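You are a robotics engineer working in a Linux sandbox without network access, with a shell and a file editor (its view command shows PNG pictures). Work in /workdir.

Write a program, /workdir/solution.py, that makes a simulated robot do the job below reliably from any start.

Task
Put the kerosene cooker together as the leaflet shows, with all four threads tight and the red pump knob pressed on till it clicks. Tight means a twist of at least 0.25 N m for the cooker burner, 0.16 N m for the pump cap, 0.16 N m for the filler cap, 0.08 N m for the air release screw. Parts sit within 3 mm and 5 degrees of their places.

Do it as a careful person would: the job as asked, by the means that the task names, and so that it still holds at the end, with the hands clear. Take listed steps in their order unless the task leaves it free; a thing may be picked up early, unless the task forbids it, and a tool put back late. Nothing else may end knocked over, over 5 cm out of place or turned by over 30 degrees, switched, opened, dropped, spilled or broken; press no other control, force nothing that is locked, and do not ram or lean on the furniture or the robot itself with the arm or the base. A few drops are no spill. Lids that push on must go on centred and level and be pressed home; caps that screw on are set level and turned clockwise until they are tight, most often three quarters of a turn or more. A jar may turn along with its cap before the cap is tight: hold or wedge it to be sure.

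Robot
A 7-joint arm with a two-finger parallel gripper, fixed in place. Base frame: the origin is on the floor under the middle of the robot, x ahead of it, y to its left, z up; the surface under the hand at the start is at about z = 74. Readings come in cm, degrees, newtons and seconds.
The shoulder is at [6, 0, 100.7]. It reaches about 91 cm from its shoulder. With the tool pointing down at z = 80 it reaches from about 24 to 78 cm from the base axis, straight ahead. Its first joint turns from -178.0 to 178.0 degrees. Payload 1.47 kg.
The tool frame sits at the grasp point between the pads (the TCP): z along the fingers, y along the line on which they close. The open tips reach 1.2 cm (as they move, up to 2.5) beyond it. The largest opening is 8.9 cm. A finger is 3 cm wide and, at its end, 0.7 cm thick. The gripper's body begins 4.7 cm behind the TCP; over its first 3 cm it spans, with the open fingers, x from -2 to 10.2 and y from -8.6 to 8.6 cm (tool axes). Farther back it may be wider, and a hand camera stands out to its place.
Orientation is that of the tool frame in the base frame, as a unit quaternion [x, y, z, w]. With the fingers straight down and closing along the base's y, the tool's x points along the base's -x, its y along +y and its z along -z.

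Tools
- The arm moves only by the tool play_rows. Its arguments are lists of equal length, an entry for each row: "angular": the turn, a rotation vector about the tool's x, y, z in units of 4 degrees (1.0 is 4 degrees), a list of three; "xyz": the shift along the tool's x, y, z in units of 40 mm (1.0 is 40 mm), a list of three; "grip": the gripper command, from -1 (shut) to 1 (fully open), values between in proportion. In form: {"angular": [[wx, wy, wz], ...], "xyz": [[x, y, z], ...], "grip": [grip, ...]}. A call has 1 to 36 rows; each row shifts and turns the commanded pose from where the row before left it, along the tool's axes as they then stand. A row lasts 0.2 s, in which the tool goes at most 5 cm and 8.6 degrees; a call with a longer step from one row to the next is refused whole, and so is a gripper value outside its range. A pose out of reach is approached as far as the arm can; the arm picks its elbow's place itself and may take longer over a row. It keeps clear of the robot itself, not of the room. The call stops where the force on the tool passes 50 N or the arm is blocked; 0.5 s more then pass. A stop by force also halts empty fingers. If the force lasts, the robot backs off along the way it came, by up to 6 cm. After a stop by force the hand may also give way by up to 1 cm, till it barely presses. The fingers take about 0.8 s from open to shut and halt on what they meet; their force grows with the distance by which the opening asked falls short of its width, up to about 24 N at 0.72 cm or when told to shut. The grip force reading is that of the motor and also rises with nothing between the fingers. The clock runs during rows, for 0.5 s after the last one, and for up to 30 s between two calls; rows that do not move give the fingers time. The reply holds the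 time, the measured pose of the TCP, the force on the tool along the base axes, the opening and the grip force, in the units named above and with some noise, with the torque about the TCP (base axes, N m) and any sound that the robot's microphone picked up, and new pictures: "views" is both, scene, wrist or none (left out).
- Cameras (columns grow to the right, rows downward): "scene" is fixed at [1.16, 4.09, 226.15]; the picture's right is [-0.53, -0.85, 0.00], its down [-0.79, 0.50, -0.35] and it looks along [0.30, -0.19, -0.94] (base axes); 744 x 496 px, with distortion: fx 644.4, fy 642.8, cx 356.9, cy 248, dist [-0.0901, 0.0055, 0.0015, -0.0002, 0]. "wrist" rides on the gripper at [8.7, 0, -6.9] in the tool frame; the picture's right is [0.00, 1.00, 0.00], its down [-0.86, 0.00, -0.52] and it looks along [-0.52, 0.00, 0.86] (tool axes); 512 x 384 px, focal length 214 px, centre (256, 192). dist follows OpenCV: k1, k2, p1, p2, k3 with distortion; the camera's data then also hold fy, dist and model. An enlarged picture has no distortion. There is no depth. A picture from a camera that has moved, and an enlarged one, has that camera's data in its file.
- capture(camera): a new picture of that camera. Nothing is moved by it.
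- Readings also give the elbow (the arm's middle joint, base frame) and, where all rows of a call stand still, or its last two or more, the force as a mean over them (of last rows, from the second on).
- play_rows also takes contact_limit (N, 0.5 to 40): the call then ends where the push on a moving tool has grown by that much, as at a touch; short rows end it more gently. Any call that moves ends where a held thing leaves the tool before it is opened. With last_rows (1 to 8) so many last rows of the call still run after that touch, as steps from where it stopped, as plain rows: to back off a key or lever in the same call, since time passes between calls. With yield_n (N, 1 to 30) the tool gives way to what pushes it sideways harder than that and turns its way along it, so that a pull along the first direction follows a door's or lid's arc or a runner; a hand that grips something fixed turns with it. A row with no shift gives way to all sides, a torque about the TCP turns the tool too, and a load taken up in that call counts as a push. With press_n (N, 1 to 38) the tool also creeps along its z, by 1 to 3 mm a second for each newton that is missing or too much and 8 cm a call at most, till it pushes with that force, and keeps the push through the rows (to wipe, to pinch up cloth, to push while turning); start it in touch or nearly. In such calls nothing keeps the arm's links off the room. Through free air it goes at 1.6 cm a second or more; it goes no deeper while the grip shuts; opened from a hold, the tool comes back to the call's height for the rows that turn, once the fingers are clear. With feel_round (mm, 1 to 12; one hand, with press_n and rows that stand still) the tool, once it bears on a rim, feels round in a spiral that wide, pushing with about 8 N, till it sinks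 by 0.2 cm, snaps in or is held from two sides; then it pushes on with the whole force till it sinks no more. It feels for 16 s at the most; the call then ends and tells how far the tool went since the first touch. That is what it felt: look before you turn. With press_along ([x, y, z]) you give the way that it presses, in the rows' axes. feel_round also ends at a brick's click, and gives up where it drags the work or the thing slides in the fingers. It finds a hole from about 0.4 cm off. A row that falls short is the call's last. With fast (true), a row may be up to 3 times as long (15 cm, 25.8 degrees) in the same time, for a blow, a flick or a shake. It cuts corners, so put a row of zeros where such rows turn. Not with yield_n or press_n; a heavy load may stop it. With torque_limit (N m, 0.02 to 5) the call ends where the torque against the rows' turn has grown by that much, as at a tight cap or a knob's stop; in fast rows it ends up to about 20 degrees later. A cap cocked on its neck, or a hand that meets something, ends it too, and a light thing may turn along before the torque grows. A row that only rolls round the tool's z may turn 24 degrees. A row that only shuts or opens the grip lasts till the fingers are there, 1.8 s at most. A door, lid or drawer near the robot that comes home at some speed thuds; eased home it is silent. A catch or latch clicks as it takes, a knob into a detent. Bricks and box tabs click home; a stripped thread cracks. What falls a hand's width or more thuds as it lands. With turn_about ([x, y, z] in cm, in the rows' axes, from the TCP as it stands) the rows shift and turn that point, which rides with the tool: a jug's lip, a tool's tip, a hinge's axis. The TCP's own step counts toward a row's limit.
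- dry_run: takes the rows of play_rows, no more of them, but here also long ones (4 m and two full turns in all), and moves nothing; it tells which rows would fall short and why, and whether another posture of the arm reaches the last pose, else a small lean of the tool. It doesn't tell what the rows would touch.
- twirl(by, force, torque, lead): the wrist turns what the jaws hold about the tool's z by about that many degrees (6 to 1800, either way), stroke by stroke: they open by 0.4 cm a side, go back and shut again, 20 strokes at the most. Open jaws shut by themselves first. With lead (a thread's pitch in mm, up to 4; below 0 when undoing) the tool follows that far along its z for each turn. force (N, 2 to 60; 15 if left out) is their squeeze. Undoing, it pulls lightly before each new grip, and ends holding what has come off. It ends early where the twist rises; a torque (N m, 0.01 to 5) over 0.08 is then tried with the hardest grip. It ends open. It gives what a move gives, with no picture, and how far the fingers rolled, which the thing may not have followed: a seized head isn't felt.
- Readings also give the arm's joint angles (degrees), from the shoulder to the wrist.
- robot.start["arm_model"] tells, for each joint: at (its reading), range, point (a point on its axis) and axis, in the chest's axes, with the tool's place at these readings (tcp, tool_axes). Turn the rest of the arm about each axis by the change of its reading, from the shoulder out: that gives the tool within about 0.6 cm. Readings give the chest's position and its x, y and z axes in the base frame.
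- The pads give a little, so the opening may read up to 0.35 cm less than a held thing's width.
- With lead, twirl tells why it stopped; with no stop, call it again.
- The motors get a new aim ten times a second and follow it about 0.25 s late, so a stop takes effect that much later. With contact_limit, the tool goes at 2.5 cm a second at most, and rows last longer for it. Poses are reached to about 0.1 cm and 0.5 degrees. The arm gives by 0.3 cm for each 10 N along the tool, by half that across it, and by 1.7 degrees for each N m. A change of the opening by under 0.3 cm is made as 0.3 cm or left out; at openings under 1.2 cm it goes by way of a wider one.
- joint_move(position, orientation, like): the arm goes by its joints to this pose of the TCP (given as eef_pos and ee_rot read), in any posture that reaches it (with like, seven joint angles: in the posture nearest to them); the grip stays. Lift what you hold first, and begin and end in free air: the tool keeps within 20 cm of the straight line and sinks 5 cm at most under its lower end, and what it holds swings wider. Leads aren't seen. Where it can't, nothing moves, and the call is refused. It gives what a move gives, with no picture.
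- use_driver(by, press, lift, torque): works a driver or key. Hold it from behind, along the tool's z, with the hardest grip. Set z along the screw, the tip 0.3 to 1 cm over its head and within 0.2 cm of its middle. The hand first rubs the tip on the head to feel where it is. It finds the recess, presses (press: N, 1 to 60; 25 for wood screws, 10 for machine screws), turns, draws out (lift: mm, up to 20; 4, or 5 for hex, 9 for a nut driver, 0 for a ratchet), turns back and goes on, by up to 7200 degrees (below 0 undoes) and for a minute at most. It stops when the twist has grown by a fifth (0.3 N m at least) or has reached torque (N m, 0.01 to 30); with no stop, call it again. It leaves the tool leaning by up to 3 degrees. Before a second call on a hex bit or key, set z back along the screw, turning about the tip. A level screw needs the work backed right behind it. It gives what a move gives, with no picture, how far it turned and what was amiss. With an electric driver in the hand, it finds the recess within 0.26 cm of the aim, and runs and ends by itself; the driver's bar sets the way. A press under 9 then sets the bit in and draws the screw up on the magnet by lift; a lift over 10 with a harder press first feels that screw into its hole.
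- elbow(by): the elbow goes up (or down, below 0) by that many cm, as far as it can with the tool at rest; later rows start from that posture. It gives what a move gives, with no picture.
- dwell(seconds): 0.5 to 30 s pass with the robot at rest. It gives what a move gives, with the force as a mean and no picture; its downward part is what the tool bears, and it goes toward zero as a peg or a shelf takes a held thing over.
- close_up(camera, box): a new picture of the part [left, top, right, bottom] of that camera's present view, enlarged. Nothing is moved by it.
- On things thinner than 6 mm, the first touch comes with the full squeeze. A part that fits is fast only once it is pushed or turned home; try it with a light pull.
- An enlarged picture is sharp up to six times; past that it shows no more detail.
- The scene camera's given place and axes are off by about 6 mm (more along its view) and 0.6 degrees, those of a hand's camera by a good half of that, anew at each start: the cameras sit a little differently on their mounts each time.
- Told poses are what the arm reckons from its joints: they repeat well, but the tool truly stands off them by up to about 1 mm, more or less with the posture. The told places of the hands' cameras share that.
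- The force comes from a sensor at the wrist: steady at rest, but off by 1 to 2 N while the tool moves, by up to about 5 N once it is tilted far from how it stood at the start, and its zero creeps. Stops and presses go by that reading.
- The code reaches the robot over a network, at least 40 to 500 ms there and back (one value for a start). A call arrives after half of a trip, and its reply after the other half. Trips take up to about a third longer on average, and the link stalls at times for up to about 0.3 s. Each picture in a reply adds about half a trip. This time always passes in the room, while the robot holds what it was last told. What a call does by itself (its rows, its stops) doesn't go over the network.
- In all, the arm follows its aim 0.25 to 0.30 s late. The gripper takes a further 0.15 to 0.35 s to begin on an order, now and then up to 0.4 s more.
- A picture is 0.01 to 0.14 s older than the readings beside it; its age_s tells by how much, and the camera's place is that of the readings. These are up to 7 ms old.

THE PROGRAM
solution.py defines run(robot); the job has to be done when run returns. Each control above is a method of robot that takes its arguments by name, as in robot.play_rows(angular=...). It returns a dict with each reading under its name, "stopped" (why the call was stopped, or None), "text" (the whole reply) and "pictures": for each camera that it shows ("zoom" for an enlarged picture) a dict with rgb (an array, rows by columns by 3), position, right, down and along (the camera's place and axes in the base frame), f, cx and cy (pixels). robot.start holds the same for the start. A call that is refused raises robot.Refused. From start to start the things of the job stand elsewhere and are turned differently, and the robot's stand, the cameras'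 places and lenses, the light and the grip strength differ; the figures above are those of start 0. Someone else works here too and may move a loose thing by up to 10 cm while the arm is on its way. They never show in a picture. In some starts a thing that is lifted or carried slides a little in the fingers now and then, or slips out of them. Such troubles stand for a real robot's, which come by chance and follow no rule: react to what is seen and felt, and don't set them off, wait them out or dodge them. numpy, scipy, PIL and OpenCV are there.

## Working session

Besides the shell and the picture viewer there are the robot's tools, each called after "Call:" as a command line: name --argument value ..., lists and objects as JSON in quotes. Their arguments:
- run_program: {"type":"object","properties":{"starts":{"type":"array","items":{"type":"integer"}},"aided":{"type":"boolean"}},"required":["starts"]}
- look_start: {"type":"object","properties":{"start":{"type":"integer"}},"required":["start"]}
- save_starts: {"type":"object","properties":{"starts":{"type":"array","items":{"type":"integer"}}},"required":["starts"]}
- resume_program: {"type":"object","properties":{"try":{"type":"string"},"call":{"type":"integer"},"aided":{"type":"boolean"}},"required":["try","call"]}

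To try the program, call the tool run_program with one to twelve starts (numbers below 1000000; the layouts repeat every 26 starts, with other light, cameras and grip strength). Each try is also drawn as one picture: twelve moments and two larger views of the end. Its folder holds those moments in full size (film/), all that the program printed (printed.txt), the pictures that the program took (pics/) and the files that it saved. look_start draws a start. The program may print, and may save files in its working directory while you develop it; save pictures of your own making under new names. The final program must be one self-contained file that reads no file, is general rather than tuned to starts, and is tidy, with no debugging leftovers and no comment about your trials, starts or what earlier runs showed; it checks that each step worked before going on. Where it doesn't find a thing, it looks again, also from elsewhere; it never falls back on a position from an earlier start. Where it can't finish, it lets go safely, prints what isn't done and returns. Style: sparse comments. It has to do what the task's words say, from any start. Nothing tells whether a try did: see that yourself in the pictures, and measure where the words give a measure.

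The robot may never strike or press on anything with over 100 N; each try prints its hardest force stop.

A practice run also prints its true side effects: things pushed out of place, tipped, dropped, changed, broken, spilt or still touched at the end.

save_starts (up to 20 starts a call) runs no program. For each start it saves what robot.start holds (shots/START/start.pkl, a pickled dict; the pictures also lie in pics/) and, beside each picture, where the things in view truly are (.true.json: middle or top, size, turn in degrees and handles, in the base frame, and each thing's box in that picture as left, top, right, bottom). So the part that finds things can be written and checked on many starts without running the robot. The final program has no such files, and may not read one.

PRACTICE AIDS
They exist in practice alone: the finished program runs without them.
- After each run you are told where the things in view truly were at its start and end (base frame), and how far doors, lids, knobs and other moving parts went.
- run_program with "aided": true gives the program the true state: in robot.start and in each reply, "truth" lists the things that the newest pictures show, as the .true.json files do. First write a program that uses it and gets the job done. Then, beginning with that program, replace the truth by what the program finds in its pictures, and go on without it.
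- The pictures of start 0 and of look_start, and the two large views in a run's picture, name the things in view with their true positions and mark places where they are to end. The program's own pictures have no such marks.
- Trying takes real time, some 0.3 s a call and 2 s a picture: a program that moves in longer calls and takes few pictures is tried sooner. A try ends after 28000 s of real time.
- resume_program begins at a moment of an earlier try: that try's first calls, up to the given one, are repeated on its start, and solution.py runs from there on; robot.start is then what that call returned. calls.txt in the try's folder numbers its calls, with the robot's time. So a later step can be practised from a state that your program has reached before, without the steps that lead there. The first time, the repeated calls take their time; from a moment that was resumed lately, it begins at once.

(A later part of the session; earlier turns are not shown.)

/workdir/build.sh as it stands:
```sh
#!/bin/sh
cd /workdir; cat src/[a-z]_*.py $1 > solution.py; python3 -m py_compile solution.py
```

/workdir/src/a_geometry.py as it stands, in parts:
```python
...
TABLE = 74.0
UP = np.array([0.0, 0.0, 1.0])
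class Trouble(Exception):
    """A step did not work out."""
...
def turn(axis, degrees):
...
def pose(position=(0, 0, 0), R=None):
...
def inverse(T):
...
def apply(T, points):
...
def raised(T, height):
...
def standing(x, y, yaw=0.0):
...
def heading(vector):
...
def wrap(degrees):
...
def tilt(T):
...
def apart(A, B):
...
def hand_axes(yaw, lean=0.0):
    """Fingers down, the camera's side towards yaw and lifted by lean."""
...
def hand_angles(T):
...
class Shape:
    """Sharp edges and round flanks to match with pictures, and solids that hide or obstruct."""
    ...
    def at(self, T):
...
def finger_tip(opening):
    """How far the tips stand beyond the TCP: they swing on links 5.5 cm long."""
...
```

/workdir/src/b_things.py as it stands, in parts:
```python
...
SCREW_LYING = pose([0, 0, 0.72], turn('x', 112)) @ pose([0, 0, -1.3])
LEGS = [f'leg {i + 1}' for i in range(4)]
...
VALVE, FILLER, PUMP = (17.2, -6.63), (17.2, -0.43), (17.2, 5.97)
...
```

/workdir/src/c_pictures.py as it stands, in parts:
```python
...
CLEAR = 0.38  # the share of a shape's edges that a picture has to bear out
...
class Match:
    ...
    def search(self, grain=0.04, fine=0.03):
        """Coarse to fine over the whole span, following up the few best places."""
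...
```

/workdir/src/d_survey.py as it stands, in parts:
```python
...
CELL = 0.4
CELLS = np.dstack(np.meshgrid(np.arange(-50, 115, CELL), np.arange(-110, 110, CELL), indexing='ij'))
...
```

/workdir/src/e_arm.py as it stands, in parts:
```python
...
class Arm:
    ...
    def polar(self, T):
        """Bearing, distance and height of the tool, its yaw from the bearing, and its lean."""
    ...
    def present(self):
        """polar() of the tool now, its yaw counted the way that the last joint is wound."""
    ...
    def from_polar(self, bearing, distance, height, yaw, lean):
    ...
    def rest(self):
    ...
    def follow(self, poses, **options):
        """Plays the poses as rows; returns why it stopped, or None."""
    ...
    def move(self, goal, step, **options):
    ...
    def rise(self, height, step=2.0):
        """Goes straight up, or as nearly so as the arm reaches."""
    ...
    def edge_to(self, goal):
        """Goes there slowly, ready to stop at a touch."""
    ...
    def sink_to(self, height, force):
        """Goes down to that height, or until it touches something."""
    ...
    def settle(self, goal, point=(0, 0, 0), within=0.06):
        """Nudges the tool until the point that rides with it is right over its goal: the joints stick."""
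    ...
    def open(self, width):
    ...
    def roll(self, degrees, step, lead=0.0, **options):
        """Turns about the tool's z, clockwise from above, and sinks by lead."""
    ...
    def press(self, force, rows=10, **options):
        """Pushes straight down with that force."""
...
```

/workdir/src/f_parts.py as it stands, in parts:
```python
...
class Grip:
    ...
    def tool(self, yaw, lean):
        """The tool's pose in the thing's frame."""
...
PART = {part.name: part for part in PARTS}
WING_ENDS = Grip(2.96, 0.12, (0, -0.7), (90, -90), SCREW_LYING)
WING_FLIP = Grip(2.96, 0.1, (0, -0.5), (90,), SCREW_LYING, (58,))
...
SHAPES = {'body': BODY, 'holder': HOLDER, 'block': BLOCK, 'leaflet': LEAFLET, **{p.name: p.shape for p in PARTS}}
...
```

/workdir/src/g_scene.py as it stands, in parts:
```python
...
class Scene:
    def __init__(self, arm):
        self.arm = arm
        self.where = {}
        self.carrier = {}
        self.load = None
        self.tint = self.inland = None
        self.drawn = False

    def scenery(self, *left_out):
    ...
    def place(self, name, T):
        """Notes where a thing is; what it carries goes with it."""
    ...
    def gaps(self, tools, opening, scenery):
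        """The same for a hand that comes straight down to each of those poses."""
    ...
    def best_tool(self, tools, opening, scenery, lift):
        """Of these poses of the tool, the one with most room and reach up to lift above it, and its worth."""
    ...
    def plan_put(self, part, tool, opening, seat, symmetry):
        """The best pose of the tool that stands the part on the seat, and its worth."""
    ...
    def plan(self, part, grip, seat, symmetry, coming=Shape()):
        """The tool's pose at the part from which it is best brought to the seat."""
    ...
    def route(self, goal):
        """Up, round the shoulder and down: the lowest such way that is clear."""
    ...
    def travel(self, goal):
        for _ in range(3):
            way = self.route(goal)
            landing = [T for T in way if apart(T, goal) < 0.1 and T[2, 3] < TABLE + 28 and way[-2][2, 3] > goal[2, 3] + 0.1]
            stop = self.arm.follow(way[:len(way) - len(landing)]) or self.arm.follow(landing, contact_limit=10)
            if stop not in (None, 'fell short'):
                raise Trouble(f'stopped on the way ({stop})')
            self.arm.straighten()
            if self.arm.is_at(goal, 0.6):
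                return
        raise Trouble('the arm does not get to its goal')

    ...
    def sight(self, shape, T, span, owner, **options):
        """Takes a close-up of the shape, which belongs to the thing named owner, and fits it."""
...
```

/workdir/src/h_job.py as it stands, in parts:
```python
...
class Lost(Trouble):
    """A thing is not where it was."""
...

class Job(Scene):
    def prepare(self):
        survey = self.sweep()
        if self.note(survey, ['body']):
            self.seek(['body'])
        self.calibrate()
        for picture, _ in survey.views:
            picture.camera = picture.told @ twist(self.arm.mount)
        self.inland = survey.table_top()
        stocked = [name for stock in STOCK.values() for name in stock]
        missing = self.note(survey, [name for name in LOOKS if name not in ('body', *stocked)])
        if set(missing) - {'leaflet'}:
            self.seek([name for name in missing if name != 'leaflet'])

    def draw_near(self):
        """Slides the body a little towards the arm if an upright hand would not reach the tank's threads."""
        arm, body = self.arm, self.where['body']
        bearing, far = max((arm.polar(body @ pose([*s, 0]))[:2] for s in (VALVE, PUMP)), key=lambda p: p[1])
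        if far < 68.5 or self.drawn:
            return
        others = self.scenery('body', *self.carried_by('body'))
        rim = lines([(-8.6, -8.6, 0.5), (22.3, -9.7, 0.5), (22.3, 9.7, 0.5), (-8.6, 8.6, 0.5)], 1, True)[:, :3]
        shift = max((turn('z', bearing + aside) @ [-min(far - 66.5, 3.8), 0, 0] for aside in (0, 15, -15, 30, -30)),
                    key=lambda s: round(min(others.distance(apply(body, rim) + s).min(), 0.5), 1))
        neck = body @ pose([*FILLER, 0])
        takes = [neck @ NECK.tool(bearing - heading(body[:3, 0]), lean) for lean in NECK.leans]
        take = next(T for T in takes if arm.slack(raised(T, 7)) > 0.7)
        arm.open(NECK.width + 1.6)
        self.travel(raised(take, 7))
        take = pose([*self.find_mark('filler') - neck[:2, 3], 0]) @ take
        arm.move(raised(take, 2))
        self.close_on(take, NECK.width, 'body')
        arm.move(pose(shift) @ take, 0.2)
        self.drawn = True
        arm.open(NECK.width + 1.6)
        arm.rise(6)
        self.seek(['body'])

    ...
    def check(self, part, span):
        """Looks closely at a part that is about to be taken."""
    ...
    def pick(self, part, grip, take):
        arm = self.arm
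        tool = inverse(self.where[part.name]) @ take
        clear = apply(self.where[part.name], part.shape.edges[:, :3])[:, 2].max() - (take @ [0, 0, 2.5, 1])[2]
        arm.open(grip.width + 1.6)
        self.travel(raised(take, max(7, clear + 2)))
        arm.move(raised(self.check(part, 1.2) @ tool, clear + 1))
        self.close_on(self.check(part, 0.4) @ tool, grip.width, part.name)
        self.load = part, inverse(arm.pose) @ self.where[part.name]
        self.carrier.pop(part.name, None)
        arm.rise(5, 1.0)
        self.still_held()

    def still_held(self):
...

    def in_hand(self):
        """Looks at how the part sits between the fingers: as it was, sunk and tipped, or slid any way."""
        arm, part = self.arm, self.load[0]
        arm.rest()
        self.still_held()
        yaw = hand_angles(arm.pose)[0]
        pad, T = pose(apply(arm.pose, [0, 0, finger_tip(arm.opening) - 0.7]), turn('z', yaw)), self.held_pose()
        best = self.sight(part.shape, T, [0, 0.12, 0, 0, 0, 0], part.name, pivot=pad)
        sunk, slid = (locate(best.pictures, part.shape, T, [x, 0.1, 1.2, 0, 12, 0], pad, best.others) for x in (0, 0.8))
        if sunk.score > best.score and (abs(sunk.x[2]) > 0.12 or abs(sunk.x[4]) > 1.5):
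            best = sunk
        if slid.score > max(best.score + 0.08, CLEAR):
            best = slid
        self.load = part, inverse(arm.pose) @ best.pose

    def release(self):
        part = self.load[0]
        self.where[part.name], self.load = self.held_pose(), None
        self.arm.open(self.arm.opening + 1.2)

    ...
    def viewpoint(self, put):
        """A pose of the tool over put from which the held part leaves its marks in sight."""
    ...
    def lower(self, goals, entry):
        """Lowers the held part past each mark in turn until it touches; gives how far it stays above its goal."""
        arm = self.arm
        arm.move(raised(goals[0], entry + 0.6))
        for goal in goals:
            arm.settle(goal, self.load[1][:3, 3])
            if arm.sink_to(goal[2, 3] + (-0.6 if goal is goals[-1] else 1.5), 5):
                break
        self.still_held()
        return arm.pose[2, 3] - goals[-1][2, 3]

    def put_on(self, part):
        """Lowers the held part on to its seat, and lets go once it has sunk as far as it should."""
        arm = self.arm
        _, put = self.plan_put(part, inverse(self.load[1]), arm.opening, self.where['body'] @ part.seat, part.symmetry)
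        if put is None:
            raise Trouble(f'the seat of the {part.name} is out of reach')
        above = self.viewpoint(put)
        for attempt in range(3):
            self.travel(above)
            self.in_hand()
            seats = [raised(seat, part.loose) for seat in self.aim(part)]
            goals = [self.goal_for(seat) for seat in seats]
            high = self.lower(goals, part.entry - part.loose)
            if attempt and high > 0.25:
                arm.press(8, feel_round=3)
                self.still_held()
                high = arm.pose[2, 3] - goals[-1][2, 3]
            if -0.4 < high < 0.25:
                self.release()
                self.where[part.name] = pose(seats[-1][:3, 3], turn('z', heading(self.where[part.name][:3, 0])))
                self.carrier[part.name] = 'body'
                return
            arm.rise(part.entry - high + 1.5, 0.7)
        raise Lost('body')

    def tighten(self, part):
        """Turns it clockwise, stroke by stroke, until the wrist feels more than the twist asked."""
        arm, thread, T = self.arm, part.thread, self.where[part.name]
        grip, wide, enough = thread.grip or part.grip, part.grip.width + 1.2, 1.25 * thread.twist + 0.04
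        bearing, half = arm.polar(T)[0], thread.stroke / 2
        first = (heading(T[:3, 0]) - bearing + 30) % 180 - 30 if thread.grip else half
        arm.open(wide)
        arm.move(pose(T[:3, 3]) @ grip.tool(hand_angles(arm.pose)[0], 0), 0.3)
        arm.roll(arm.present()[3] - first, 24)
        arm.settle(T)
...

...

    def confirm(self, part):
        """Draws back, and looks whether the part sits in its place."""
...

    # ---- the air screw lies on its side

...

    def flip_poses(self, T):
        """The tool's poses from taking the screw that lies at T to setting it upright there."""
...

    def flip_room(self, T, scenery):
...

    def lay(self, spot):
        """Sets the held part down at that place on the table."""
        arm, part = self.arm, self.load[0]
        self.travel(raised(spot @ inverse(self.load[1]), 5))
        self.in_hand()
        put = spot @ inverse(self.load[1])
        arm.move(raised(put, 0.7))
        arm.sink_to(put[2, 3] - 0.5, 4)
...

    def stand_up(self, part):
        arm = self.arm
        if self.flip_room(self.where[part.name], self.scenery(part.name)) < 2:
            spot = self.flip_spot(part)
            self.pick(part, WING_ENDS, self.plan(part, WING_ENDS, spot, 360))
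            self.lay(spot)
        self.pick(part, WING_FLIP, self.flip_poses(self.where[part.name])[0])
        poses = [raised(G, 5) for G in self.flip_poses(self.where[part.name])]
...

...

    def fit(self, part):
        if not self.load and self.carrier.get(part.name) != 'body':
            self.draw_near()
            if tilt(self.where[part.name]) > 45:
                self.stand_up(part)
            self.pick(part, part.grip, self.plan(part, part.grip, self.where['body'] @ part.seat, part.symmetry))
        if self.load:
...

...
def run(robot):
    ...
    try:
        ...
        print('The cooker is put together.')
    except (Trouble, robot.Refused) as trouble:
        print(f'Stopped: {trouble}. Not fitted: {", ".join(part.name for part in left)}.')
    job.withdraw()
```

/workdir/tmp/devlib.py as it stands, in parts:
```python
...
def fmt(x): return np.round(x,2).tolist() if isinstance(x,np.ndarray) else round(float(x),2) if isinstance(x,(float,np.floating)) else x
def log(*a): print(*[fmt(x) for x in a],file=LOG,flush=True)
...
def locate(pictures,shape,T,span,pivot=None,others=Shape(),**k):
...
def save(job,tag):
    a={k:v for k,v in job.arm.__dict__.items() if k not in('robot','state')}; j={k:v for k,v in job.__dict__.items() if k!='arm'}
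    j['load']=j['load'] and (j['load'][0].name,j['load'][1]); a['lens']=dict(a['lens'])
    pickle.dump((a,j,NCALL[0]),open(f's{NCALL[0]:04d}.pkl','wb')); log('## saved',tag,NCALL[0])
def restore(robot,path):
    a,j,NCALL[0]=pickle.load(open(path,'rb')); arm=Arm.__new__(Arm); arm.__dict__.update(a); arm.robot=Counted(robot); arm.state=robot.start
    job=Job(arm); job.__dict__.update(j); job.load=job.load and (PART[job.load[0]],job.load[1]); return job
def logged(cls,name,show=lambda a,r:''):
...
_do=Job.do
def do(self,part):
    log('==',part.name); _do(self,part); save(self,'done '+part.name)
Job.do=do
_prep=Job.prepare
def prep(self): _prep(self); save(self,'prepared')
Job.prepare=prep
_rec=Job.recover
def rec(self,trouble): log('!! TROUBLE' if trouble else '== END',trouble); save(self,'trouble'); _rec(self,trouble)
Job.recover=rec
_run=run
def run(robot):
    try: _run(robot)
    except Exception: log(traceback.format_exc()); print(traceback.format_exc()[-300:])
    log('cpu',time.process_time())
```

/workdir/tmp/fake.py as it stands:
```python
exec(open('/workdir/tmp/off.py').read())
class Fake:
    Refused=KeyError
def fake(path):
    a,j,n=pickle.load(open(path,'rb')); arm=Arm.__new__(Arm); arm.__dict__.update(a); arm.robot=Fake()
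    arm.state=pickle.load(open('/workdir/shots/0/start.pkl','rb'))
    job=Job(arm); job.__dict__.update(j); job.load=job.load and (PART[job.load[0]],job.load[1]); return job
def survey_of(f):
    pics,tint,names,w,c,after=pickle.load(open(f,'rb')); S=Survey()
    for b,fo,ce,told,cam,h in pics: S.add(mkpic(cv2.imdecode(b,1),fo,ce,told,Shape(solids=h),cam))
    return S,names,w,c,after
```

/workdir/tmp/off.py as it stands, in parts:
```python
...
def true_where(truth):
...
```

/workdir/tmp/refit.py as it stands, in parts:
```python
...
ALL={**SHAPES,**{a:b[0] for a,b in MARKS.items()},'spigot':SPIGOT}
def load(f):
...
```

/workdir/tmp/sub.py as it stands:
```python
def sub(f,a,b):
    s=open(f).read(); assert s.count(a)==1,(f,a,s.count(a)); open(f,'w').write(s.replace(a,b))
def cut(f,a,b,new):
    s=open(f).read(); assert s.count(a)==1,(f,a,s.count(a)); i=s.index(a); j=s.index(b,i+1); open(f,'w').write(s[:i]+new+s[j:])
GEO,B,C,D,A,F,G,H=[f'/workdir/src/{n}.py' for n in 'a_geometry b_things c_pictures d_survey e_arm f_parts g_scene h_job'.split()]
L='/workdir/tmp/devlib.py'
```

```bash
cd /workdir && cat > tmp/ed1.py <<'EOF'
exec(open('tmp/sub.py').read())
# travel
sub(G,"""            way = self.route(goal)
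            landing = [T for T in way if apart(T, goal) < 0.1 and T[2, 3] < TABLE + 28 and way[-2][2, 3] > goal[2, 3] + 0.1]
            stop = self.arm.follow(way[:len(way) - len(landing)]) or self.arm.follow(landing, contact_limit=10)
""","""            way, landing = self.route(goal), []
            while len(way) > 1 and way[-1][2, 3] < min(way[-2][2, 3] - 0.1, TABLE + 28):
                landing.insert(0, way.pop())
            stop = self.arm.follow(way) or self.arm.follow(landing, contact_limit=10)
""")
sub(G,"""        self.load = None
        self.tint = self.inland = None
        self.drawn = False
""","""        self.load = None
        self.tint = self.inland = None
""")
sub(H,"""class Job(Scene):
    def prepare(self):
""","""class Job(Scene):
    def __init__(self, arm):
        super().__init__(arm)
        self.grasp, self.turned, self.drawn = None, {}, False

    def prepare(self):
""")
sub(H,"[-min(far - 66.5, 3.8), 0, 0]","[-min(far - 66, 4.3), 0, 0]")
sub(H,"        arm.move(raised(take, 2))\n","        arm.edge_to(raised(take, 2))\n")
sub(H,"        arm.move(raised(self.check(part, 1.2) @ tool, clear + 1))\n","        arm.edge_to(raised(self.check(part, 1.2) @ tool, clear + 1))\n")
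sub(H,"""        self.load = part, inverse(arm.pose) @ self.where[part.name]
        self.carrier.pop(part.name, None)
""","""        self.grasp = inverse(pose(arm.pose[:3, 3], hand_axes(*hand_angles(arm.pose)))) @ self.where[part.name]
        self.load, self.turned[part.name] = (part, self.grasp), 0
        self.carrier.pop(part.name, None)
""")
cut(H,"    def in_hand(self):","    def release(self):",'''    def in_hand(self):
        """Looks at how the part sits between the fingers: as it was taken, sunk and tipped, or slid any way."""
        arm, part = self.arm, self.load[0]
        arm.rest()
        self.still_held()
        T = arm.pose @ self.grasp
        pad = pose(apply(arm.pose, [0, 0, finger_tip(arm.opening) - 0.7]), turn('z', hand_angles(arm.pose)[0]))
        best = self.sight(part.shape, T, [0, 0.12, 0, 0, 0, 0], part.name, pivot=pad)
        sunk, slid = (locate(best.pictures, part.shape, T, [x, 0.12, 1.2, 0, 12, 0], pivot=pad, others=best.others,
                             cost=[0.35, 0, 0.1, 0, 0.025, 0]) for x in (0, 0.8))
        if sunk.score > max(best.score, CLEAR) and (abs(sunk.x[2]) > 0.12 or abs(sunk.x[4]) > 1.5):
            best = sunk
        if slid.score > max(best.score + 0.08, CLEAR):
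            best = slid
        self.load = part, inverse(arm.pose) @ best.pose

''')
sub(H,"        arm.move(raised(goals[0], entry + 0.6))\n","        arm.edge_to(raised(goals[0], entry + 0.6))\n")
sub(H,"(-0.6 if goal is goals[-1] else 1.5)","(-0.8 if goal is goals[-1] else 1.5)")
sub(H,"""        above = self.viewpoint(put)
""","""        above, play = self.viewpoint(put), 0.25 if part.loose else 0.4
""")
sub(H,"if attempt and high > 0.25:","if attempt and high > play:")
sub(H,"if -0.4 < high < 0.25:","if -0.65 < high < play:")
cut(H,"    def tighten(self, part):","    def confirm(self, part):",'''    def stroke(self, part, degrees, zero):
        """Turns it on by those degrees, slowly near the thread's end; gives whether it has come tight."""
        arm, thread = self.arm, part.thread
        enough = 1.25 * thread.twist + 0.04
        while degrees > 1:
            free, start = thread.degrees - 60 - self.turned[part.name], arm.present()[3]
            angle, step = (min(degrees, free), 15) if free > 15 else (min(degrees, 140), 4)
            stopped = arm.roll(angle, step, thread.pitch * angle / 360, torque_limit=enough)
            self.turned[part.name] += start - arm.present()[3]
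            degrees -= angle
            if stopped:
                for _ in range(12):
                    arm.rest()
                    if arm.state['moment'][2] - zero > enough:
                        return True
                    arm.roll(0.7, 0.35)
                break
        return False

    def tighten(self, part):
        """Turns it clockwise, stroke by stroke, until the wrist feels more than the twist asked."""
        arm, thread, T = self.arm, part.thread, self.where[part.name]
        grip, wide, half = thread.grip or part.grip, part.grip.width + 1.2, thread.stroke / 2
        first = (heading(T[:3, 0]) - arm.polar(T)[0] + 30) % 180 - 30 if thread.grip else half
        level = pose(T[:3, 3]) @ grip.tool(hand_angles(arm.pose)[0], 0)
        arm.open(wide)
        if arm.pose[2, 3] > level[2, 3] + 3:
            self.travel(raised(level, 5))
        arm.edge_to(level)
        arm.roll(arm.present()[3] - first, 24)
        arm.settle(T)
        for _ in range(int(1.5 * thread.degrees / thread.stroke) + 3):
            zero = arm.state['moment'][2]
            arm.open(0)
            if abs(arm.opening - grip.width) > 0.4:
                break
            if self.stroke(part, arm.present()[3] + half, zero):
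                if self.turned[part.name] < thread.stroke / 2:
                    arm.roll(-self.turned[part.name] - 15, 10)
                    arm.open(wide)
                    del self.carrier[part.name]
                    raise Trouble('it sits cocked on its thread')
                self.where[part.name] = pose(raised(T, -thread.depth)[:3, 3], turn('z', hand_angles(arm.pose)[0]))
                arm.open(wide)
                return
            arm.open(wide)
            arm.roll(-180 if thread.grip else arm.present()[3] - half, 24)
        arm.open(wide)
        raise Lost(part.name)

    def press_home(self, part):
        """Presses on its top with the shut fingers until it clicks."""
        arm, T = self.arm, self.where[part.name]
        tools = ([pose(T[:3, 3] + part.height * UP, hand_axes(yaw, lean)) @ pose([min(lean, 1.2), 0, -finger_tip(0)])
                  for yaw in range(0, 360, 15)] for lean in (0, 8, 15))
        tops = (self.best_tool(group, 0, self.scenery(part.name), 1.5)[1] for group in tools)
        top = next((G for G in tops if G is not None), None)
        if top is None:
            raise Trouble(f'the {part.name} is out of reach')
        arm.rise(4, 1.0)
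        arm.open(0)
        self.travel(raised(top, 1.5))
        arm.settle(top)
        arm.sink_to(top[2, 3] - 0.6, 4)
        for force in (20, 30, 38):
            if re.search('heard:.*(snap|click)', arm.press(force)['text']):
                arm.rise(1.5, 0.3)
                arm.open(part.grip.width + 1.2)
                self.where[part.name] = raised(T, -part.snap)
                return
        raise Trouble(f'the {part.name} did not click')

''')
cut(H,"    # ---- the air screw lies on its side","    def flip_poses(self, T):",'''    # ---- moving parts on the table

    def frame(self):
        """The legs and the pan support as they will stand."""
        return sum((SHAPES[name].at(self.where['body'] @ PART[name].seat) for name in (*LEGS, 'pan support')), Shape())

    def free_spot(self, part):
        """A place near the part with room to take it up again; a lying screw lies there ready to be stood up."""
        arm, here, scenery, spots = self.arm, self.where[part.name], self.scenery(part.name) + self.frame(), []
        for bearing, distance in itertools.product(range(-140, 141, 4), (42, 46, 50, 54, 58)):
            x, y, _ = arm.from_polar(bearing, distance, 0, 0, 0)[:3, 3]
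            if self.inland[tuple(np.round(([x, y] - CELLS[0, 0]) / CELL).astype(int))] > 6:
                T = standing(x, y, bearing - 90)
                if tilt(here) > 45:
                    room, T = self.flip_room(T @ SCREW_LYING, scenery), T @ SCREW_LYING
                else:
                    room = self.gaps([T @ part.grip.tool(90, 0)], part.grip.width + 1.6, scenery)[0]
                spots.append((min(4, room, scenery.distance(T[:3, 3]) - 2) - apart(T, here) / 100, T))
        if not spots:
            raise Trouble('there is no free place on the table')
        return max(spots, key=lambda spot: spot[0])[1]

    def lay(self, spot):
        """Sets the held part down at that place on the table."""
        arm, part = self.arm, self.load[0]
        self.travel(raised(spot @ inverse(self.load[1]), 5))
        self.in_hand()
        put = spot @ inverse(self.load[1])
        arm.edge_to(raised(put, 0.7))
        arm.sink_to(put[2, 3] - 0.5, 4)
        self.still_held()
        self.release()
        self.where[part.name] = spot
        arm.rise(6)

    def shift(self, part):
        """Carries a part to a free place. A screw that lies the wrong way round is turned half way only."""
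        arm, here, spot = self.arm, self.where[part.name], self.free_spot(part)
        grip, symmetry = (WING_ENDS, 360) if tilt(here) > 45 else (part.grip, part.symmetry)
        askew = wrap(heading(here[:3, 0]) - arm.polar(here)[0] + 90)
        if grip is WING_ENDS and abs(askew) > 135:
            spot = pose(spot[:3, 3], turn('z', 90 * np.sign(askew)) @ spot[:3, :3])
        self.pick(part, grip, self.plan(part, grip, spot, symmetry))
        self.lay(self.plan_put(part, inverse(self.grasp), grip.width, spot, symmetry)[1] @ self.grasp)

    def make_room(self):
        """Moves the parts that the legs and the pan support would hem in."""
        for part in map(PART.get, ('air screw', 'filler cap', 'pump cap', 'knob')):
            here = self.where[part.name]
            grip = WING_ENDS if tilt(here) > 45 else part.grip
            if self.frame().distance(here[:3, 3] + 15 * UP) < 12:
                takes = [here @ grip.tool(yaw, lean) for yaw in grip.sides or range(0, 360, 15) for lean in (0, 8, 15)]
                if self.best_tool(takes, grip.width + 1.6, self.frame(), 7)[0] < 1.5:
                    self.shift(part)

    # ---- the air screw lies on its side

''')
cut(H,"    def lay(self, spot):\n        \"\"\"Sets the held part down at that place on the table.\"\"\"\n        arm, part = self.arm, self.load[0]\n        self.travel(raised(spot @ inverse(self.load[1]), 5))\n        self.in_hand()\n        put = spot @ inverse(self.load[1])\n        arm.move(","        self.pick(part, WING_FLIP",'''    def stand_up(self, part):
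        arm = self.arm
        for _ in range(2):
            if self.flip_room(self.where[part.name], self.scenery(part.name)) < 2:
                self.shift(part)
''')
sub(H,"""            self.draw_near()
""","""            self.draw_near()
            if part.name == LEGS[0]:
                self.make_room()
""")
EOF
python3 tmp/ed1.py && ./build.sh tmp/devlib.py && grep -n "arm.move(" src/h_job.py src/g_scene.py
```

```text
src/h_job.py:49:        arm.move(pose(shift) @ take, 0.2)
src/h_job.py:72:        arm.move(take, 0.3, contact_limit=6)
```

```bash
cd /workdir && cat > tmp/ed2.py <<'EOF'
exec(open('tmp/sub.py').read())
sub(H,"        self.grasp, self.turned, self.drawn = None, {}, False\n","        self.grip = self.grasp = None\n        self.turned, self.drawn = {}, False\n")
sub(H,"        self.load, self.turned[part.name] = (part, self.grasp), 0\n","        self.load, self.grip, self.turned[part.name] = (part, self.grasp), grip, 0\n")
sub(H,"""        self.lay(self.plan_put(part, inverse(self.grasp), grip.width, spot, symmetry)[1] @ self.grasp)
""","""        if grip is not WING_ENDS:
            spot = self.plan_put(part, inverse(self.grasp), grip.width, spot, symmetry)[1] @ self.grasp
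        self.lay(spot)
""")
sub(H,"""    def fit(self, part):
""","""    def fit(self, part):
        if self.load and self.grip is not part.grip:
            self.lay(self.where[self.load[0].name])
""")
sub(H,"    except (Trouble, robot.Refused) as trouble:\n","    except Exception as trouble:\n")
sub(L,"""    try: _run(robot)
""","""    try: _run(robot)
""")
sub(L,"""    log('==',part.name); _do(self,part); save(self,'done '+part.name)
""","""    log('==',part.name)
    try: _do(self,part)
    except Exception: log(traceback.format_exc()); raise
    save(self,'done '+part.name)
""")
sub(L,"def prep(self): _prep(self); save(self,'prepared')","""def prep(self):
    try: _prep(self)
    except Exception: log(traceback.format_exc()); raise
    save(self,'prepared')
logged(Job,'free_spot',lambda s,r:fmt(np.round(r[:2,3],1)))
logged(Job,'tighten',lambda s,r:{k:round(v) for k,v in s.turned.items() if v})""")
sub(L,"job=Job(arm); job.__dict__.update(j); job.load=job.load and (PART[job.load[0]],job.load[1]); return job","job=Job(arm); job.__dict__.update(j); job.load=job.load and (PART[job.load[0]],job.load[1]); job.grip=job.load and job.load[0].grip; return job")
sub(L,"j['load']=j['load'] and","j['grip']=None; j['load']=j['load'] and")
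EOF
python3 tmp/ed2.py && ./build.sh tmp/devlib.py
cat > tmp/t8.py <<'EOF'
exec(open('/workdir/tmp/fake.py').read())
import json
base=fake(sorted(glob.glob('runs/019_start108/s0*.pkl'))[0])
for s in range(26):
    st=pickle.load(open(f'shots/{s}/start.pkl','rb'))
    tr=json.load(open(glob.glob(f'shots/{s}/pics/*scene.true.json')[0]))
    tr=tr if isinstance(tr,list) else tr.get('things',tr)
    w=true_where(tr)
    class R: start=st; Refused=KeyError
    job=Job(Arm(R)); job.where=w; job.inland=np.full(CELLS.shape[:2],10.)
    if 'body' not in w: print(s,'no body'); continue
    out=[]
    for n in ('air screw','filler cap','pump cap','knob'):
        if n not in w: out.append(n+'?'); continue
        part=PART[n]; here=w[n]; grip=WING_ENDS if tilt(here)>45 else part.grip
        d=job.frame().distance(here[:3,3]+15*UP)
        if d<12:
            takes=[here@grip.tool(yaw,lean) for yaw in grip.sides or range(0,360,15) for lean in (0,8,15)]
            out.append(f'{n} d{d:.1f} w{job.best_tool(takes,grip.width+1.6,job.frame(),7)[0]:.1f}')
    far=max(job.arm.polar(w['body']@pose([*q,0]))[1] for q in (VALVE,PUMP))
    print(s,f'far {far:.1f}',out)
EOF
python3 tmp/t8.py
```

```text
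0 far 59.4 ['filler cap d4.4 w-8.4', 'pump cap?']
1 far 72.4 []
2 far 61.2 []
3 far 50.3 ['pump cap d9.7 w2.4']
4 far 51.4 []
5 far 66.7 ['filler cap d7.3 w2.4', 'pump cap d5.1 w2.3']
6 far 53.2 []
7 far 48.6 ['air screw d10.1 w2.3', 'pump cap d9.7 w2.4']
8 far 52.1 []
9 far 60.8 []
10 far 63.3 []
11 far 62.7 []
12 far 55.0 []
13 far 57.0 []
14 far 43.5 []
15 far 62.0 ['knob d4.6 w-5.7']
16 far 65.3 []
17 far 62.8 ['air screw d4.6 w1.1']
18 far 68.0 []
19 far 48.4 []
20 far 69.7 []
21 far 63.3 ['knob d5.8 w-1.8']
22 far 60.9 []
23 far 63.6 ['pump cap d5.6 w2.2', 'knob d8.0 w2.4']
24 far 63.9 []
25 far 57.7 ['air screw d7.4 w2.2', 'knob d10.2 w2.4']
```

```bash
cd /workdir && cat > tmp/t9.py <<'EOF'
exec(open('/workdir/tmp/refit.py').read().split("if __name__")[0])
import re,ast
for f in sys.argv[1:]:
    L=[l for l in open(f+'/log.txt') if l.startswith('  fit')]
    P=[re.match(r'  fit (\d+) (.*) score ([-\d.]+) n (\d+) x (\[.*?\]) at',l).groups() for l in L]
    for a,b,c in zip(P,P[1:],P[2:]):
        xa,xb,xc=[ast.literal_eval(p[4]) for p in (a,b,c)]
        if len(xa)==1 and len(xb)==3 and len(xc)==4 and (abs(xb[1])>.12 or abs(xb[2])>1.5 or float(c[2])>float(a[2])+.08 or float(a[2])<.45):
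            Pc,name,T,span,pivot,others,res=load(f'{f}/f{int(a[0]):03d}.pkl')
            best=locate(Pc,ALL[name],T,span,pivot=pivot,others=others); s0=best.score; tag='same'
            sunk,slid=(locate(Pc,ALL[name],T,[x,.12,1.2,0,12,0],pivot=pivot,others=others,cost=[0.35,0,0.1,0,0.025,0]) for x in (0,.8))
            if sunk.score > max(best.score, CLEAR) and (abs(sunk.x[2]) > 0.12 or abs(sunk.x[4]) > 1.5): best=sunk; tag='SUNK'
            if slid.score > max(best.score + 0.08, CLEAR): best=slid; tag='SLID'
            print(f[-3:],a[0],name,round(s0,2),round(sunk.score,2),round(slid.score,2),tag,np.round(best.x[[0,1,2,4]],2))
EOF
python3 tmp/t9.py runs/019_start1*
```

```text
104 50 leg 1 0.52 0.65 0.64 SLID [ 0.02 -0.   -0.03  0.1 ]
104 79 air screw 0.47 0.56 0.55 SUNK [ 0.    0.06 -0.03  2.87]
104 86 air screw 0.34 0.57 0.49 SLID [-0.13  0.02 -0.05 -2.66]
105 89 filler cap 0.38 0.43 0.54 SLID [-0.03  0.   -0.04  0.38]
105 96 plunger 0.41 0.54 0.52 SUNK [ 0.   -0.02 -0.23 -1.99]
105 103 pump cap 0.43 0.61 0.68 SUNK [ 0.    0.04 -0.22  2.6 ]
106 52 leg 1 0.46 0.67 0.65 SLID [-0.11 -0.08 -0.03 -0.36]
106 97 plunger 0.44 0.58 0.57 SLID [-0.02  0.03 -0.06 -1.48]
106 101 plunger 0.51 0.54 0.53 SUNK [ 0.    0.   -0.32  2.81]
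107 3 spirit cup 0.54 0.61 0.66 SLID [-0.04  0.01 -0.11 -0.61]
107 62 leg 1 0.33 0.41 0.4 same [0.   0.03 0.   0.  ]
107 66 leg 1 0.35 0.4 0.36 SUNK [ 0.   -0.   -0.05 -4.36]
107 70 leg 1 0.27 0.4 0.21 SUNK [ 0.   -0.02 -0.22 -2.79]
107 74 leg 1 0.37 0.38 0.21 same [ 0.   -0.01  0.    0.  ]
107 78 leg 1 0.31 0.41 0.36 SUNK [ 0.    0.01  0.1  -4.9 ]
107 82 leg 1 0.25 0.45 0.22 SUNK [ 0.   -0.02 -0.18 -0.8 ]
107 86 leg 1 0.26 0.33 0.25 same [ 0.   -0.02  0.    0.  ]
107 90 leg 1 0.39 0.39 0.31 same [0. 0. 0. 0.]
107 94 leg 1 0.15 0.3 0.17 same [ 0.   -0.02  0.    0.  ]
107 98 leg 1 0.31 0.35 0.34 same [0.  0.1 0.  0. ]
107 102 leg 1 0.34 0.42 0.39 same [0.   0.01 0.   0.  ]
107 106 leg 1 0.26 0.39 0.38 SUNK [ 0.    0.02 -0.06  1.61]
107 110 leg 1 0.25 0.35 0.34 same [ 0.   -0.06  0.    0.  ]
107 114 leg 1 0.33 0.38 0.24 same [0. 0. 0. 0.]
107 118 leg 1 0.3 0.34 0.32 same [ 0.   -0.02  0.    0.  ]
108 10 burner 0.52 0.6 0.6 same [ 0.   -0.03  0.    0.  ]
108 24 outer cap 0.41 0.6 0.63 SLID [ 0.1  -0.02  0.01  0.22]
108 31 wind ring 0.49 0.55 0.56 same [ 0.   -0.04  0.    0.  ]
108 83 air screw 0.6 0.58 0.56 same [0. 0. 0. 0.]
108 97 plunger 0.45 0.6 0.58 SLID [-0.09 -0.   -0.11 -1.35]
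109 3 spirit cup 0.52 0.6 0.6 SLID [ 0.04 -0.   -0.02  0.47]
109 24 outer cap 0.21 0.59 0.57 SUNK [ 0.    0.01 -0.39 -0.02]
109 52 leg 1 0.36 0.54 0.51 SUNK [ 0.   -0.04 -0.19  0.24]
109 66 pan support 0.58 0.63 0.64 same [ 0.   -0.06  0.    0.  ]
109 74 air screw 0.46 0.54 0.52 same [0.   0.02 0.   0.  ]
109 81 air screw 0.5 0.55 0.39 same [ 0. -0.  0.  0.]
109 95 plunger 0.6 0.68 0.67 same [ 0.   -0.02  0.    0.  ]
110 81 air screw 0.54 0.6 0.57 SUNK [ 0.   -0.01  0.04 -2.02]
110 95 plunger 0.53 0.64 0.62 SLID [ 0.08 -0.05  0.04 -1.04]
110 107 pump cap 0.45 0.58 0.54 SUNK [ 0.    0.   -0.01  3.18]
111 68 pan support 0.33 0.66 0.64 SUNK [ 0.   -0.02 -0.06  2.23]
```

Call:
run_program --starts '[112,113,114,115,116,117,118,119,120,121,122,123]'

```text
start 112: the program ran to its end; ended at 1366 s after 665 calls; force stops 0; side effects: ps filler on the floor; picture: runs/020_start112/film.png
truly, at the start (base frame, cm): kerosene cooker body middle [49.2, -5.4, 80.1], turned -88.0 degrees; spirit cup middle [30.8, 1.8, 74.7], turned -61.0 degrees; inner burner cap middle [30.5, 8.7, 75.2], turned 21.0 degrees; outer burner cap middle [32.1, 27.2, 75.6], turned -93.0 degrees; wind ring middle [35.2, 18.2, 75.3], turned 23.0 degrees; cooker leg middle [61.5, 31.3, 81.6], turned -86.0 degrees; cooker leg middle [61.9, 26.0, 81.6], turned -86.0 degrees; cooker leg middle [62.3, 20.6, 81.6], turned -86.0 degrees; cooker leg middle [62.7, 15.3, 81.6], turned -86.0 degrees; pan support middle [53.3, -46.5, 75.0], turned 168.0 degrees; pump plunger middle [35.7, -27.5, 79.5], turned -114.0 degrees; cooker burner middle [39.7, 39.2, 76.9], turned 145.0 degrees; pump cap middle [29.8, -15.8, 74.7], turned -118.0 degrees; pump knob middle [35.0, -53.9,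 75.0], turned -22.0 degrees; filler cap middle [31.0, -40.0, 74.8], turned 4.0 degrees; air release screw middle [46.6, -32.5, 74.7], turned 151.0 degrees
truly, at the end (base frame, cm): kerosene cooker body middle [49.1, -5.3, 80.1], turned -88.0 degrees; spirit cup middle [48.8, 1.4, 79.9], turned -58.0 degrees; outer burner cap middle [48.9, 1.5, 85.7], turned -137.0 degrees; wind ring middle [48.8, 1.5, 85.1], turned -2.0 degrees; cooker leg middle [56.6, -5.7, 82.2], turned -133.0 degrees; cooker leg middle [41.6, -6.4, 82.2], turned -118.0 degrees; cooker leg middle [56.0, 9.3, 82.2], turned -88.0 degrees; cooker leg middle [41.0, 8.7, 82.2], turned -87.0 degrees; pan support middle [48.9, 1.5, 89.0], turned -178.0 degrees; pump plunger middle [35.7, -27.5, 79.5], turned -114.0 degrees; cooker burner middle [48.8, 1.5, 82.4], turned 89.0 degrees; pump cap middle [29.8, -15.8, 74.7], turned -118.0 degrees; pump knob middle [35.0, -53.9, 75.0], turned -22.0 degrees; filler cap middle [-56.2, -127.8, 1.6], turned 153.0 degrees; air release screw middle [42.9, -16.0, 86.5], turned -115.0 degrees
leg 1: the leg 1 is not where it was
pan support: stopped on the way (stopped in row 10: the held thing left the tool; the commanded pose is now the measured one)
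filler cap: stopped on the way (stopped in row 16: the held thing left the tool; the commanded pose is now the measured one)
filler cap: the filler cap is out of reach
filler cap: the filler cap is out of reach
filler cap: the filler cap is out of reach
filler cap: the filler cap is out of reach
filler cap: the filler cap is out of reach
Stopped: the filler cap is out of reach. Not fitted: filler cap, plunger, pump cap, knob.

start 113: the program ran to its end; ended at 1666 s after 737 calls; force stops 0; side effects: none; picture: runs/020_start113/film.png
truly, at the start (base frame, cm): kerosene cooker body middle [34.4, 46.4, 80.1], turned -35.0 degrees; spirit cup middle [-9.4, 63.8, 74.7], turned 150.0 degrees; inner burner cap middle [12.3, 42.5, 75.2], turned -149.0 degrees; outer burner cap middle [-1.1, 54.7, 75.6], turned 158.0 degrees; wind ring middle [5.1, 47.4, 75.3], turned -157.0 degrees; cooker leg middle [7.2, 72.3, 81.6], turned -16.0 degrees; cooker leg middle [12.3, 70.8, 81.6], turned -16.0 degrees; cooker leg middle [17.4, 69.3, 81.6], turned -16.0 degrees; cooker leg middle [22.5, 67.8, 81.6], turned -16.0 degrees; pan support middle [56.4, 23.8, 75.0], turned 123.0 degrees; pump plunger middle [40.6, 15.4, 79.5], turned -34.0 degrees; cooker burner middle [17.5, 39.0, 76.9], turned 135.0 degrees; pump cap middle [53.8, 7.0, 74.7], turned 147.0 degrees; pump knob middle [29.5, 19.6, 75.0], turned -68.0 degrees; filler cap middle [24.2, 25.2, 74.8], turned 35.0 degrees; air release screw middle [47.4, 5.6, 74.7], turned -160.0 degrees
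truly, at the end (base frame, cm): kerosene cooker body middle [34.4, 46.3, 80.1], turned -35.0 degrees; spirit cup middle [28.8, 50.2, 79.9], turned 116.0 degrees; outer burner cap middle [28.8, 50.1, 85.7], turned 139.0 degrees; wind ring middle [28.8, 50.2, 85.1], turned -176.0 degrees; cooker leg middle [39.3, 52.1, 82.2], turned -50.0 degrees; cooker leg middle [30.7, 39.7, 82.2], turned -50.0 degrees; cooker leg middle [26.9, 60.6, 82.2], turned -20.0 degrees; cooker leg middle [18.4, 48.2, 82.2], turned -20.0 degrees; pan support middle [28.8, 50.2, 89.0], turned 145.0 degrees; pump plunger middle [46.4, 45.3, 84.9], turned -3.0 degrees; cooker burner middle [28.8, 50.1, 82.4], turned 109.0 degrees; pump cap middle [46.4, 45.3, 86.0], turned -165.0 degrees; pump knob middle [46.4, 45.3, 89.7], turned -57.0 degrees; filler cap middle [42.8, 40.1, 85.9], turned 25.0 degrees; air release screw middle [39.2, 35.0, 86.5], turned -43.0 degrees; leaflet middle [65.0, 61.1, 87.3], turned -49.0 degrees
inner cap: the inner cap is not where it was
The cooker is put together.

start 114: the simulator could not run this start; take another

start 115: the program ran to its end; ended at 1703 s after 827 calls; force stops 0; side effects: none; picture: runs/020_start115/film.png
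truly, at the start (base frame, cm): kerosene cooker body middle [44.9, 43.1, 80.1], turned -55.0 degrees; spirit cup middle [40.8, 22.5, 74.7], turned 69.0 degrees; inner burner cap middle [18.2, 52.9, 75.2], turned -119.0 degrees; outer burner cap middle [11.8, 62.8, 75.6], turned -85.0 degrees; wind ring middle [24.9, 72.1, 75.3], turned -27.0 degrees; cooker leg middle [13.5, 72.1, 81.6], turned -45.0 degrees; cooker leg middle [17.3, 68.4, 81.6], turned -45.0 degrees; cooker leg middle [21.1, 64.5, 81.6], turned -45.0 degrees; cooker leg middle [24.8, 60.8, 81.6], turned -45.0 degrees; pan support middle [67.4, 18.7, 75.0], turned 138.0 degrees; pump plunger middle [52.5, 10.7, 79.5], turned -28.0 degrees; cooker burner middle [2.5, 58.3, 76.9], turned 168.0 degrees; pump cap middle [57.6, -1.6, 74.7], turned 28.0 degrees; pump knob middle [48.0, 17.5, 75.0], turned -20.0 degrees; filler cap middle [49.5, 2.8, 74.8], turned -81.0 degrees; air release screw middle [70.3, 3.1, 74.7], turned 3.0 degrees
truly, at the end (base frame, cm): kerosene cooker body middle [44.8, 43.1, 80.1], turned -55.0 degrees; spirit cup middle [40.9, 48.7, 79.9], turned 103.0 degrees; outer burner cap middle [41.0, 48.8, 85.7], turned 145.0 degrees; wind ring middle [41.0, 48.8, 85.1], turned -52.0 degrees; cooker leg middle [51.4, 46.8, 82.2], turned -85.0 degrees; cooker leg middle [39.1, 38.2, 82.2], turned -70.0 degrees; cooker leg middle [42.9, 59.1, 82.2], turned -55.0 degrees; cooker leg middle [30.5, 50.6, 82.2], turned -55.0 degrees; pan support middle [41.0, 48.7, 89.0], turned 125.0 degrees; cooker burner middle [41.0, 48.7, 82.4], turned 110.0 degrees; pump cap middle [55.7, 38.0, 86.0], turned 70.0 degrees; pump knob middle [55.7, 38.0, 89.7], turned 15.0 degrees; filler cap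 middle [50.5, 34.3, 85.9], turned -53.0 degrees; air release screw middle [45.4, 30.8, 86.5], turned -49.0 degrees; leaflet middle [73.3, 56.2, 87.3], turned -54.0 degrees; wooden plunger holder middle [52.5, 10.7, 76.0], turned -28.0 degrees
The cooker is put together.

start 116: the simulator could not run this start; take another

start 117: the simulator could not run this start; take another

start 118: the simulator could not run this start; take another

start 119: the simulator could not run this start; take another

start 120: the program ran to its end; ended at 1666 s after 753 calls; force stops 0; side effects: none; picture: runs/020_start120/film.png
truly, at the start (base frame, cm): kerosene cooker body middle [48.1, 33.2, 80.1], turned 50.0 degrees; spirit cup middle [41.1, 54.6, 74.7], turned -176.0 degrees; inner burner cap middle [6.6, 50.9, 75.2], turned 123.0 degrees; outer burner cap middle [22.6, 44.5, 75.6], turned 70.0 degrees; wind ring middle [16.8, 68.7, 75.3], turned 22.0 degrees; cooker leg middle [21.8, 61.5, 81.6], turned -50.0 degrees; cooker leg middle [25.2, 57.4, 81.6], turned -50.0 degrees; cooker leg middle [28.6, 53.3, 81.6], turned -50.0 degrees; cooker leg middle [32.0, 49.2, 81.6], turned -50.0 degrees; pan support middle [74.9, 17.1, 75.0], turned -47.0 degrees; pump plunger middle [55.6, 16.3, 79.5], turned -52.0 degrees; cooker burner middle [24.2, 33.9, 76.9], turned 54.0 degrees; pump cap middle [87.0, 5.6, 74.7], turned 142.0 degrees; pump knob middle [59.3, 5.7, 75.0], turned -112.0 degrees; filler cap middle [67.5, -6.6, 74.8], turned -145.0 degrees; air release screw middle [55.5, -0.4, 74.7], turned 148.0 degrees
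truly, at the end (base frame, cm): kerosene cooker body middle [48.1, 33.1, 80.1], turned 50.0 degrees; spirit cup middle [43.8, 27.9, 79.9], turned 160.0 degrees; outer burner cap middle [43.8, 28.0, 85.7], turned 0.0 degrees; wind ring middle [43.8, 27.9, 85.1], turned -17.0 degrees; cooker leg middle [42.8, 38.5, 82.2], turned -70.0 degrees; cooker leg middle [54.3, 28.9, 82.2], turned -85.0 degrees; cooker leg middle [33.2, 27.0, 82.2], turned -70.0 degrees; cooker leg middle [44.7, 17.4, 82.2], turned -99.0 degrees; pan support middle [43.8, 28.0, 89.0], turned -40.0 degrees; pump plunger middle [50.2, 45.0, 84.9], turned -25.0 degrees; cooker burner middle [43.8, 28.0, 82.4], turned 11.0 degrees; pump cap middle [50.2, 45.0, 86.0], turned -159.0 degrees; pump knob middle [50.2, 45.0, 89.7], turned -12.0 degrees; filler cap middle [55.1, 40.9, 85.9], turned -160.0 degrees; air release screw middle [59.9, 36.9, 86.5], turned -55.0 degrees; leaflet middle [76.9, 56.2, 87.3], turned -47.0 degrees
knob: stopped on the way (stopped in row 10: the held thing left the tool; the commanded pose is now the measured one)
The cooker is put together.

start 121: the simulator could not run this start; take another

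start 122: the program ran to its end; ended at 1576 s after 748 calls; force stops 0; side effects: none; picture: runs/020_start122/film.png
truly, at the start (base frame, cm): kerosene cooker body middle [47.5, 43.8, 80.1], turned -39.0 degrees; spirit cup middle [13.0, 53.2, 74.7], turned -113.0 degrees; inner burner cap middle [32.4, 70.4, 75.2], turned 107.0 degrees; outer burner cap middle [23.6, 49.5, 75.6], turned -72.0 degrees; wind ring middle [36.9, 30.1, 75.3], turned 15.0 degrees; cooker leg middle [21.9, 70.7, 81.6], turned -45.0 degrees; cooker leg middle [25.7, 67.0, 81.6], turned -45.0 degrees; cooker leg middle [29.5, 63.1, 81.6], turned -45.0 degrees; cooker leg middle [33.2, 59.4, 81.6], turned -45.0 degrees; pan support middle [77.1, 25.9, 75.0], turned -134.0 degrees; pump plunger middle [55.8, 11.8, 79.5], turned -17.0 degrees; cooker burner middle [13.4, 67.0, 76.9], turned 130.0 degrees; pump cap middle [67.9, 1.8, 74.7], turned 92.0 degrees; pump knob middle [46.9, 21.0, 75.0], turned 2.0 degrees; filler cap middle [64.6, 14.0, 74.8], turned -68.0 degrees; air release screw middle [54.8, 22.3, 74.7], turned -140.0 degrees
truly, at the end (base frame, cm): kerosene cooker body middle [47.3, 43.8, 80.1], turned -39.0 degrees; spirit cup middle [42.0, 48.1, 79.9], turned -152.0 degrees; outer burner cap middle [42.0, 48.1, 85.7], turned -96.0 degrees; wind ring middle [42.0, 48.0, 85.1], turned 21.0 degrees; cooker leg middle [52.5, 49.2, 82.2], turned -69.0 degrees; cooker leg middle [43.2, 37.4, 82.2], turned -69.0 degrees; cooker leg middle [40.8, 58.6, 82.2], turned -54.0 degrees; cooker leg middle [31.4, 46.8, 82.2], turned -39.0 degrees; pan support middle [42.0, 48.1, 89.0], turned -129.0 degrees; pump plunger middle [59.2, 41.9, 84.9],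 turned 7.0 degrees; cooker burner middle [42.0, 48.0, 82.4], turned 72.0 degrees; pump cap middle [59.2, 42.0, 86.0], turned 141.0 degrees; pump knob middle [59.2, 41.9, 89.7], turned 24.0 degrees; filler cap middle [55.2, 37.0, 85.9], turned -38.0 degrees; air release screw middle [51.3, 32.1, 86.5], turned -54.0 degrees; leaflet middle [66.1, 64.6, 87.3], turned -38.0 degrees
The cooker is put together.

start 123: the program ran to its end; ended at 1611 s after 734 calls; force stops 0; side effects: none; picture: runs/020_start123/film.png
truly, at the start (base frame, cm): kerosene cooker body middle [50.7, 6.5, 80.1], turned -104.0 degrees; spirit cup middle [37.0, 31.8, 74.7], turned 80.0 degrees; inner burner cap middle [36.8, 47.2, 75.2], turned 78.0 degrees; outer burner cap middle [30.8, 1.5, 75.6], turned -27.0 degrees; wind ring middle [32.4, 20.5, 75.3], turned -98.0 degrees; cooker leg middle [51.6, 47.0, 81.6], turned -88.0 degrees; cooker leg middle [51.8, 41.7, 81.6], turned -88.0 degrees; cooker leg middle [52.1, 36.3, 81.6], turned -88.0 degrees; cooker leg middle [52.3, 31.0, 81.6], turned -88.0 degrees; pan support middle [53.9, -34.8, 75.0], turned -6.0 degrees; pump plunger middle [34.1, -20.5, 79.5], turned -74.0 degrees; cooker burner middle [74.2, 33.7, 76.9], turned 32.0 degrees; pump cap middle [30.1, -9.2, 74.7], turned -132.0 degrees; pump knob middle [33.2, -36.1, 75.0], turned -66.0 degrees; filler cap middle [52.8, -18.1, 74.8], turned -8.0 degrees; air release screw middle [46.7, -19.1, 74.7], turned -137.0 degrees
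truly, at the end (base frame, cm): kerosene cooker body middle [50.7, 6.5, 80.1], turned -104.0 degrees; spirit cup middle [52.3, 13.1, 79.9], turned 50.0 degrees; outer burner cap middle [52.5, 13.0, 85.7], turned -38.0 degrees; wind ring middle [52.3, 13.0, 85.1], turned -127.0 degrees; cooker leg middle [57.8, 4.0, 82.2], turned -134.0 degrees; cooker leg middle [43.3, 7.6, 82.2], turned -125.0 degrees; cooker leg middle [61.5, 18.5, 82.2], turned -104.0 degrees; cooker leg middle [46.9, 22.2, 82.2], turned -89.0 degrees; pan support middle [52.4, 13.1, 89.0], turned -14.0 degrees; pump plunger middle [54.0, -5.1, 84.9], turned -35.0 degrees; cooker burner middle [52.4, 13.1, 82.4], turned 1.0 degrees; pump cap middle [54.0, -5.1, 86.0], turned -106.0 degrees; pump knob middle [54.0, -5.1, 89.7], turned -5.0 degrees; filler cap middle [47.8, -3.5, 85.9], turned 1.0 degrees; air release screw middle [41.8, -2.0, 86.5], turned -89.0 degrees; leaflet middle [83.7, -7.3, 87.3], turned -93.0 degrees
pump cap: the pump cap is not where it was
The cooker is put together.
```

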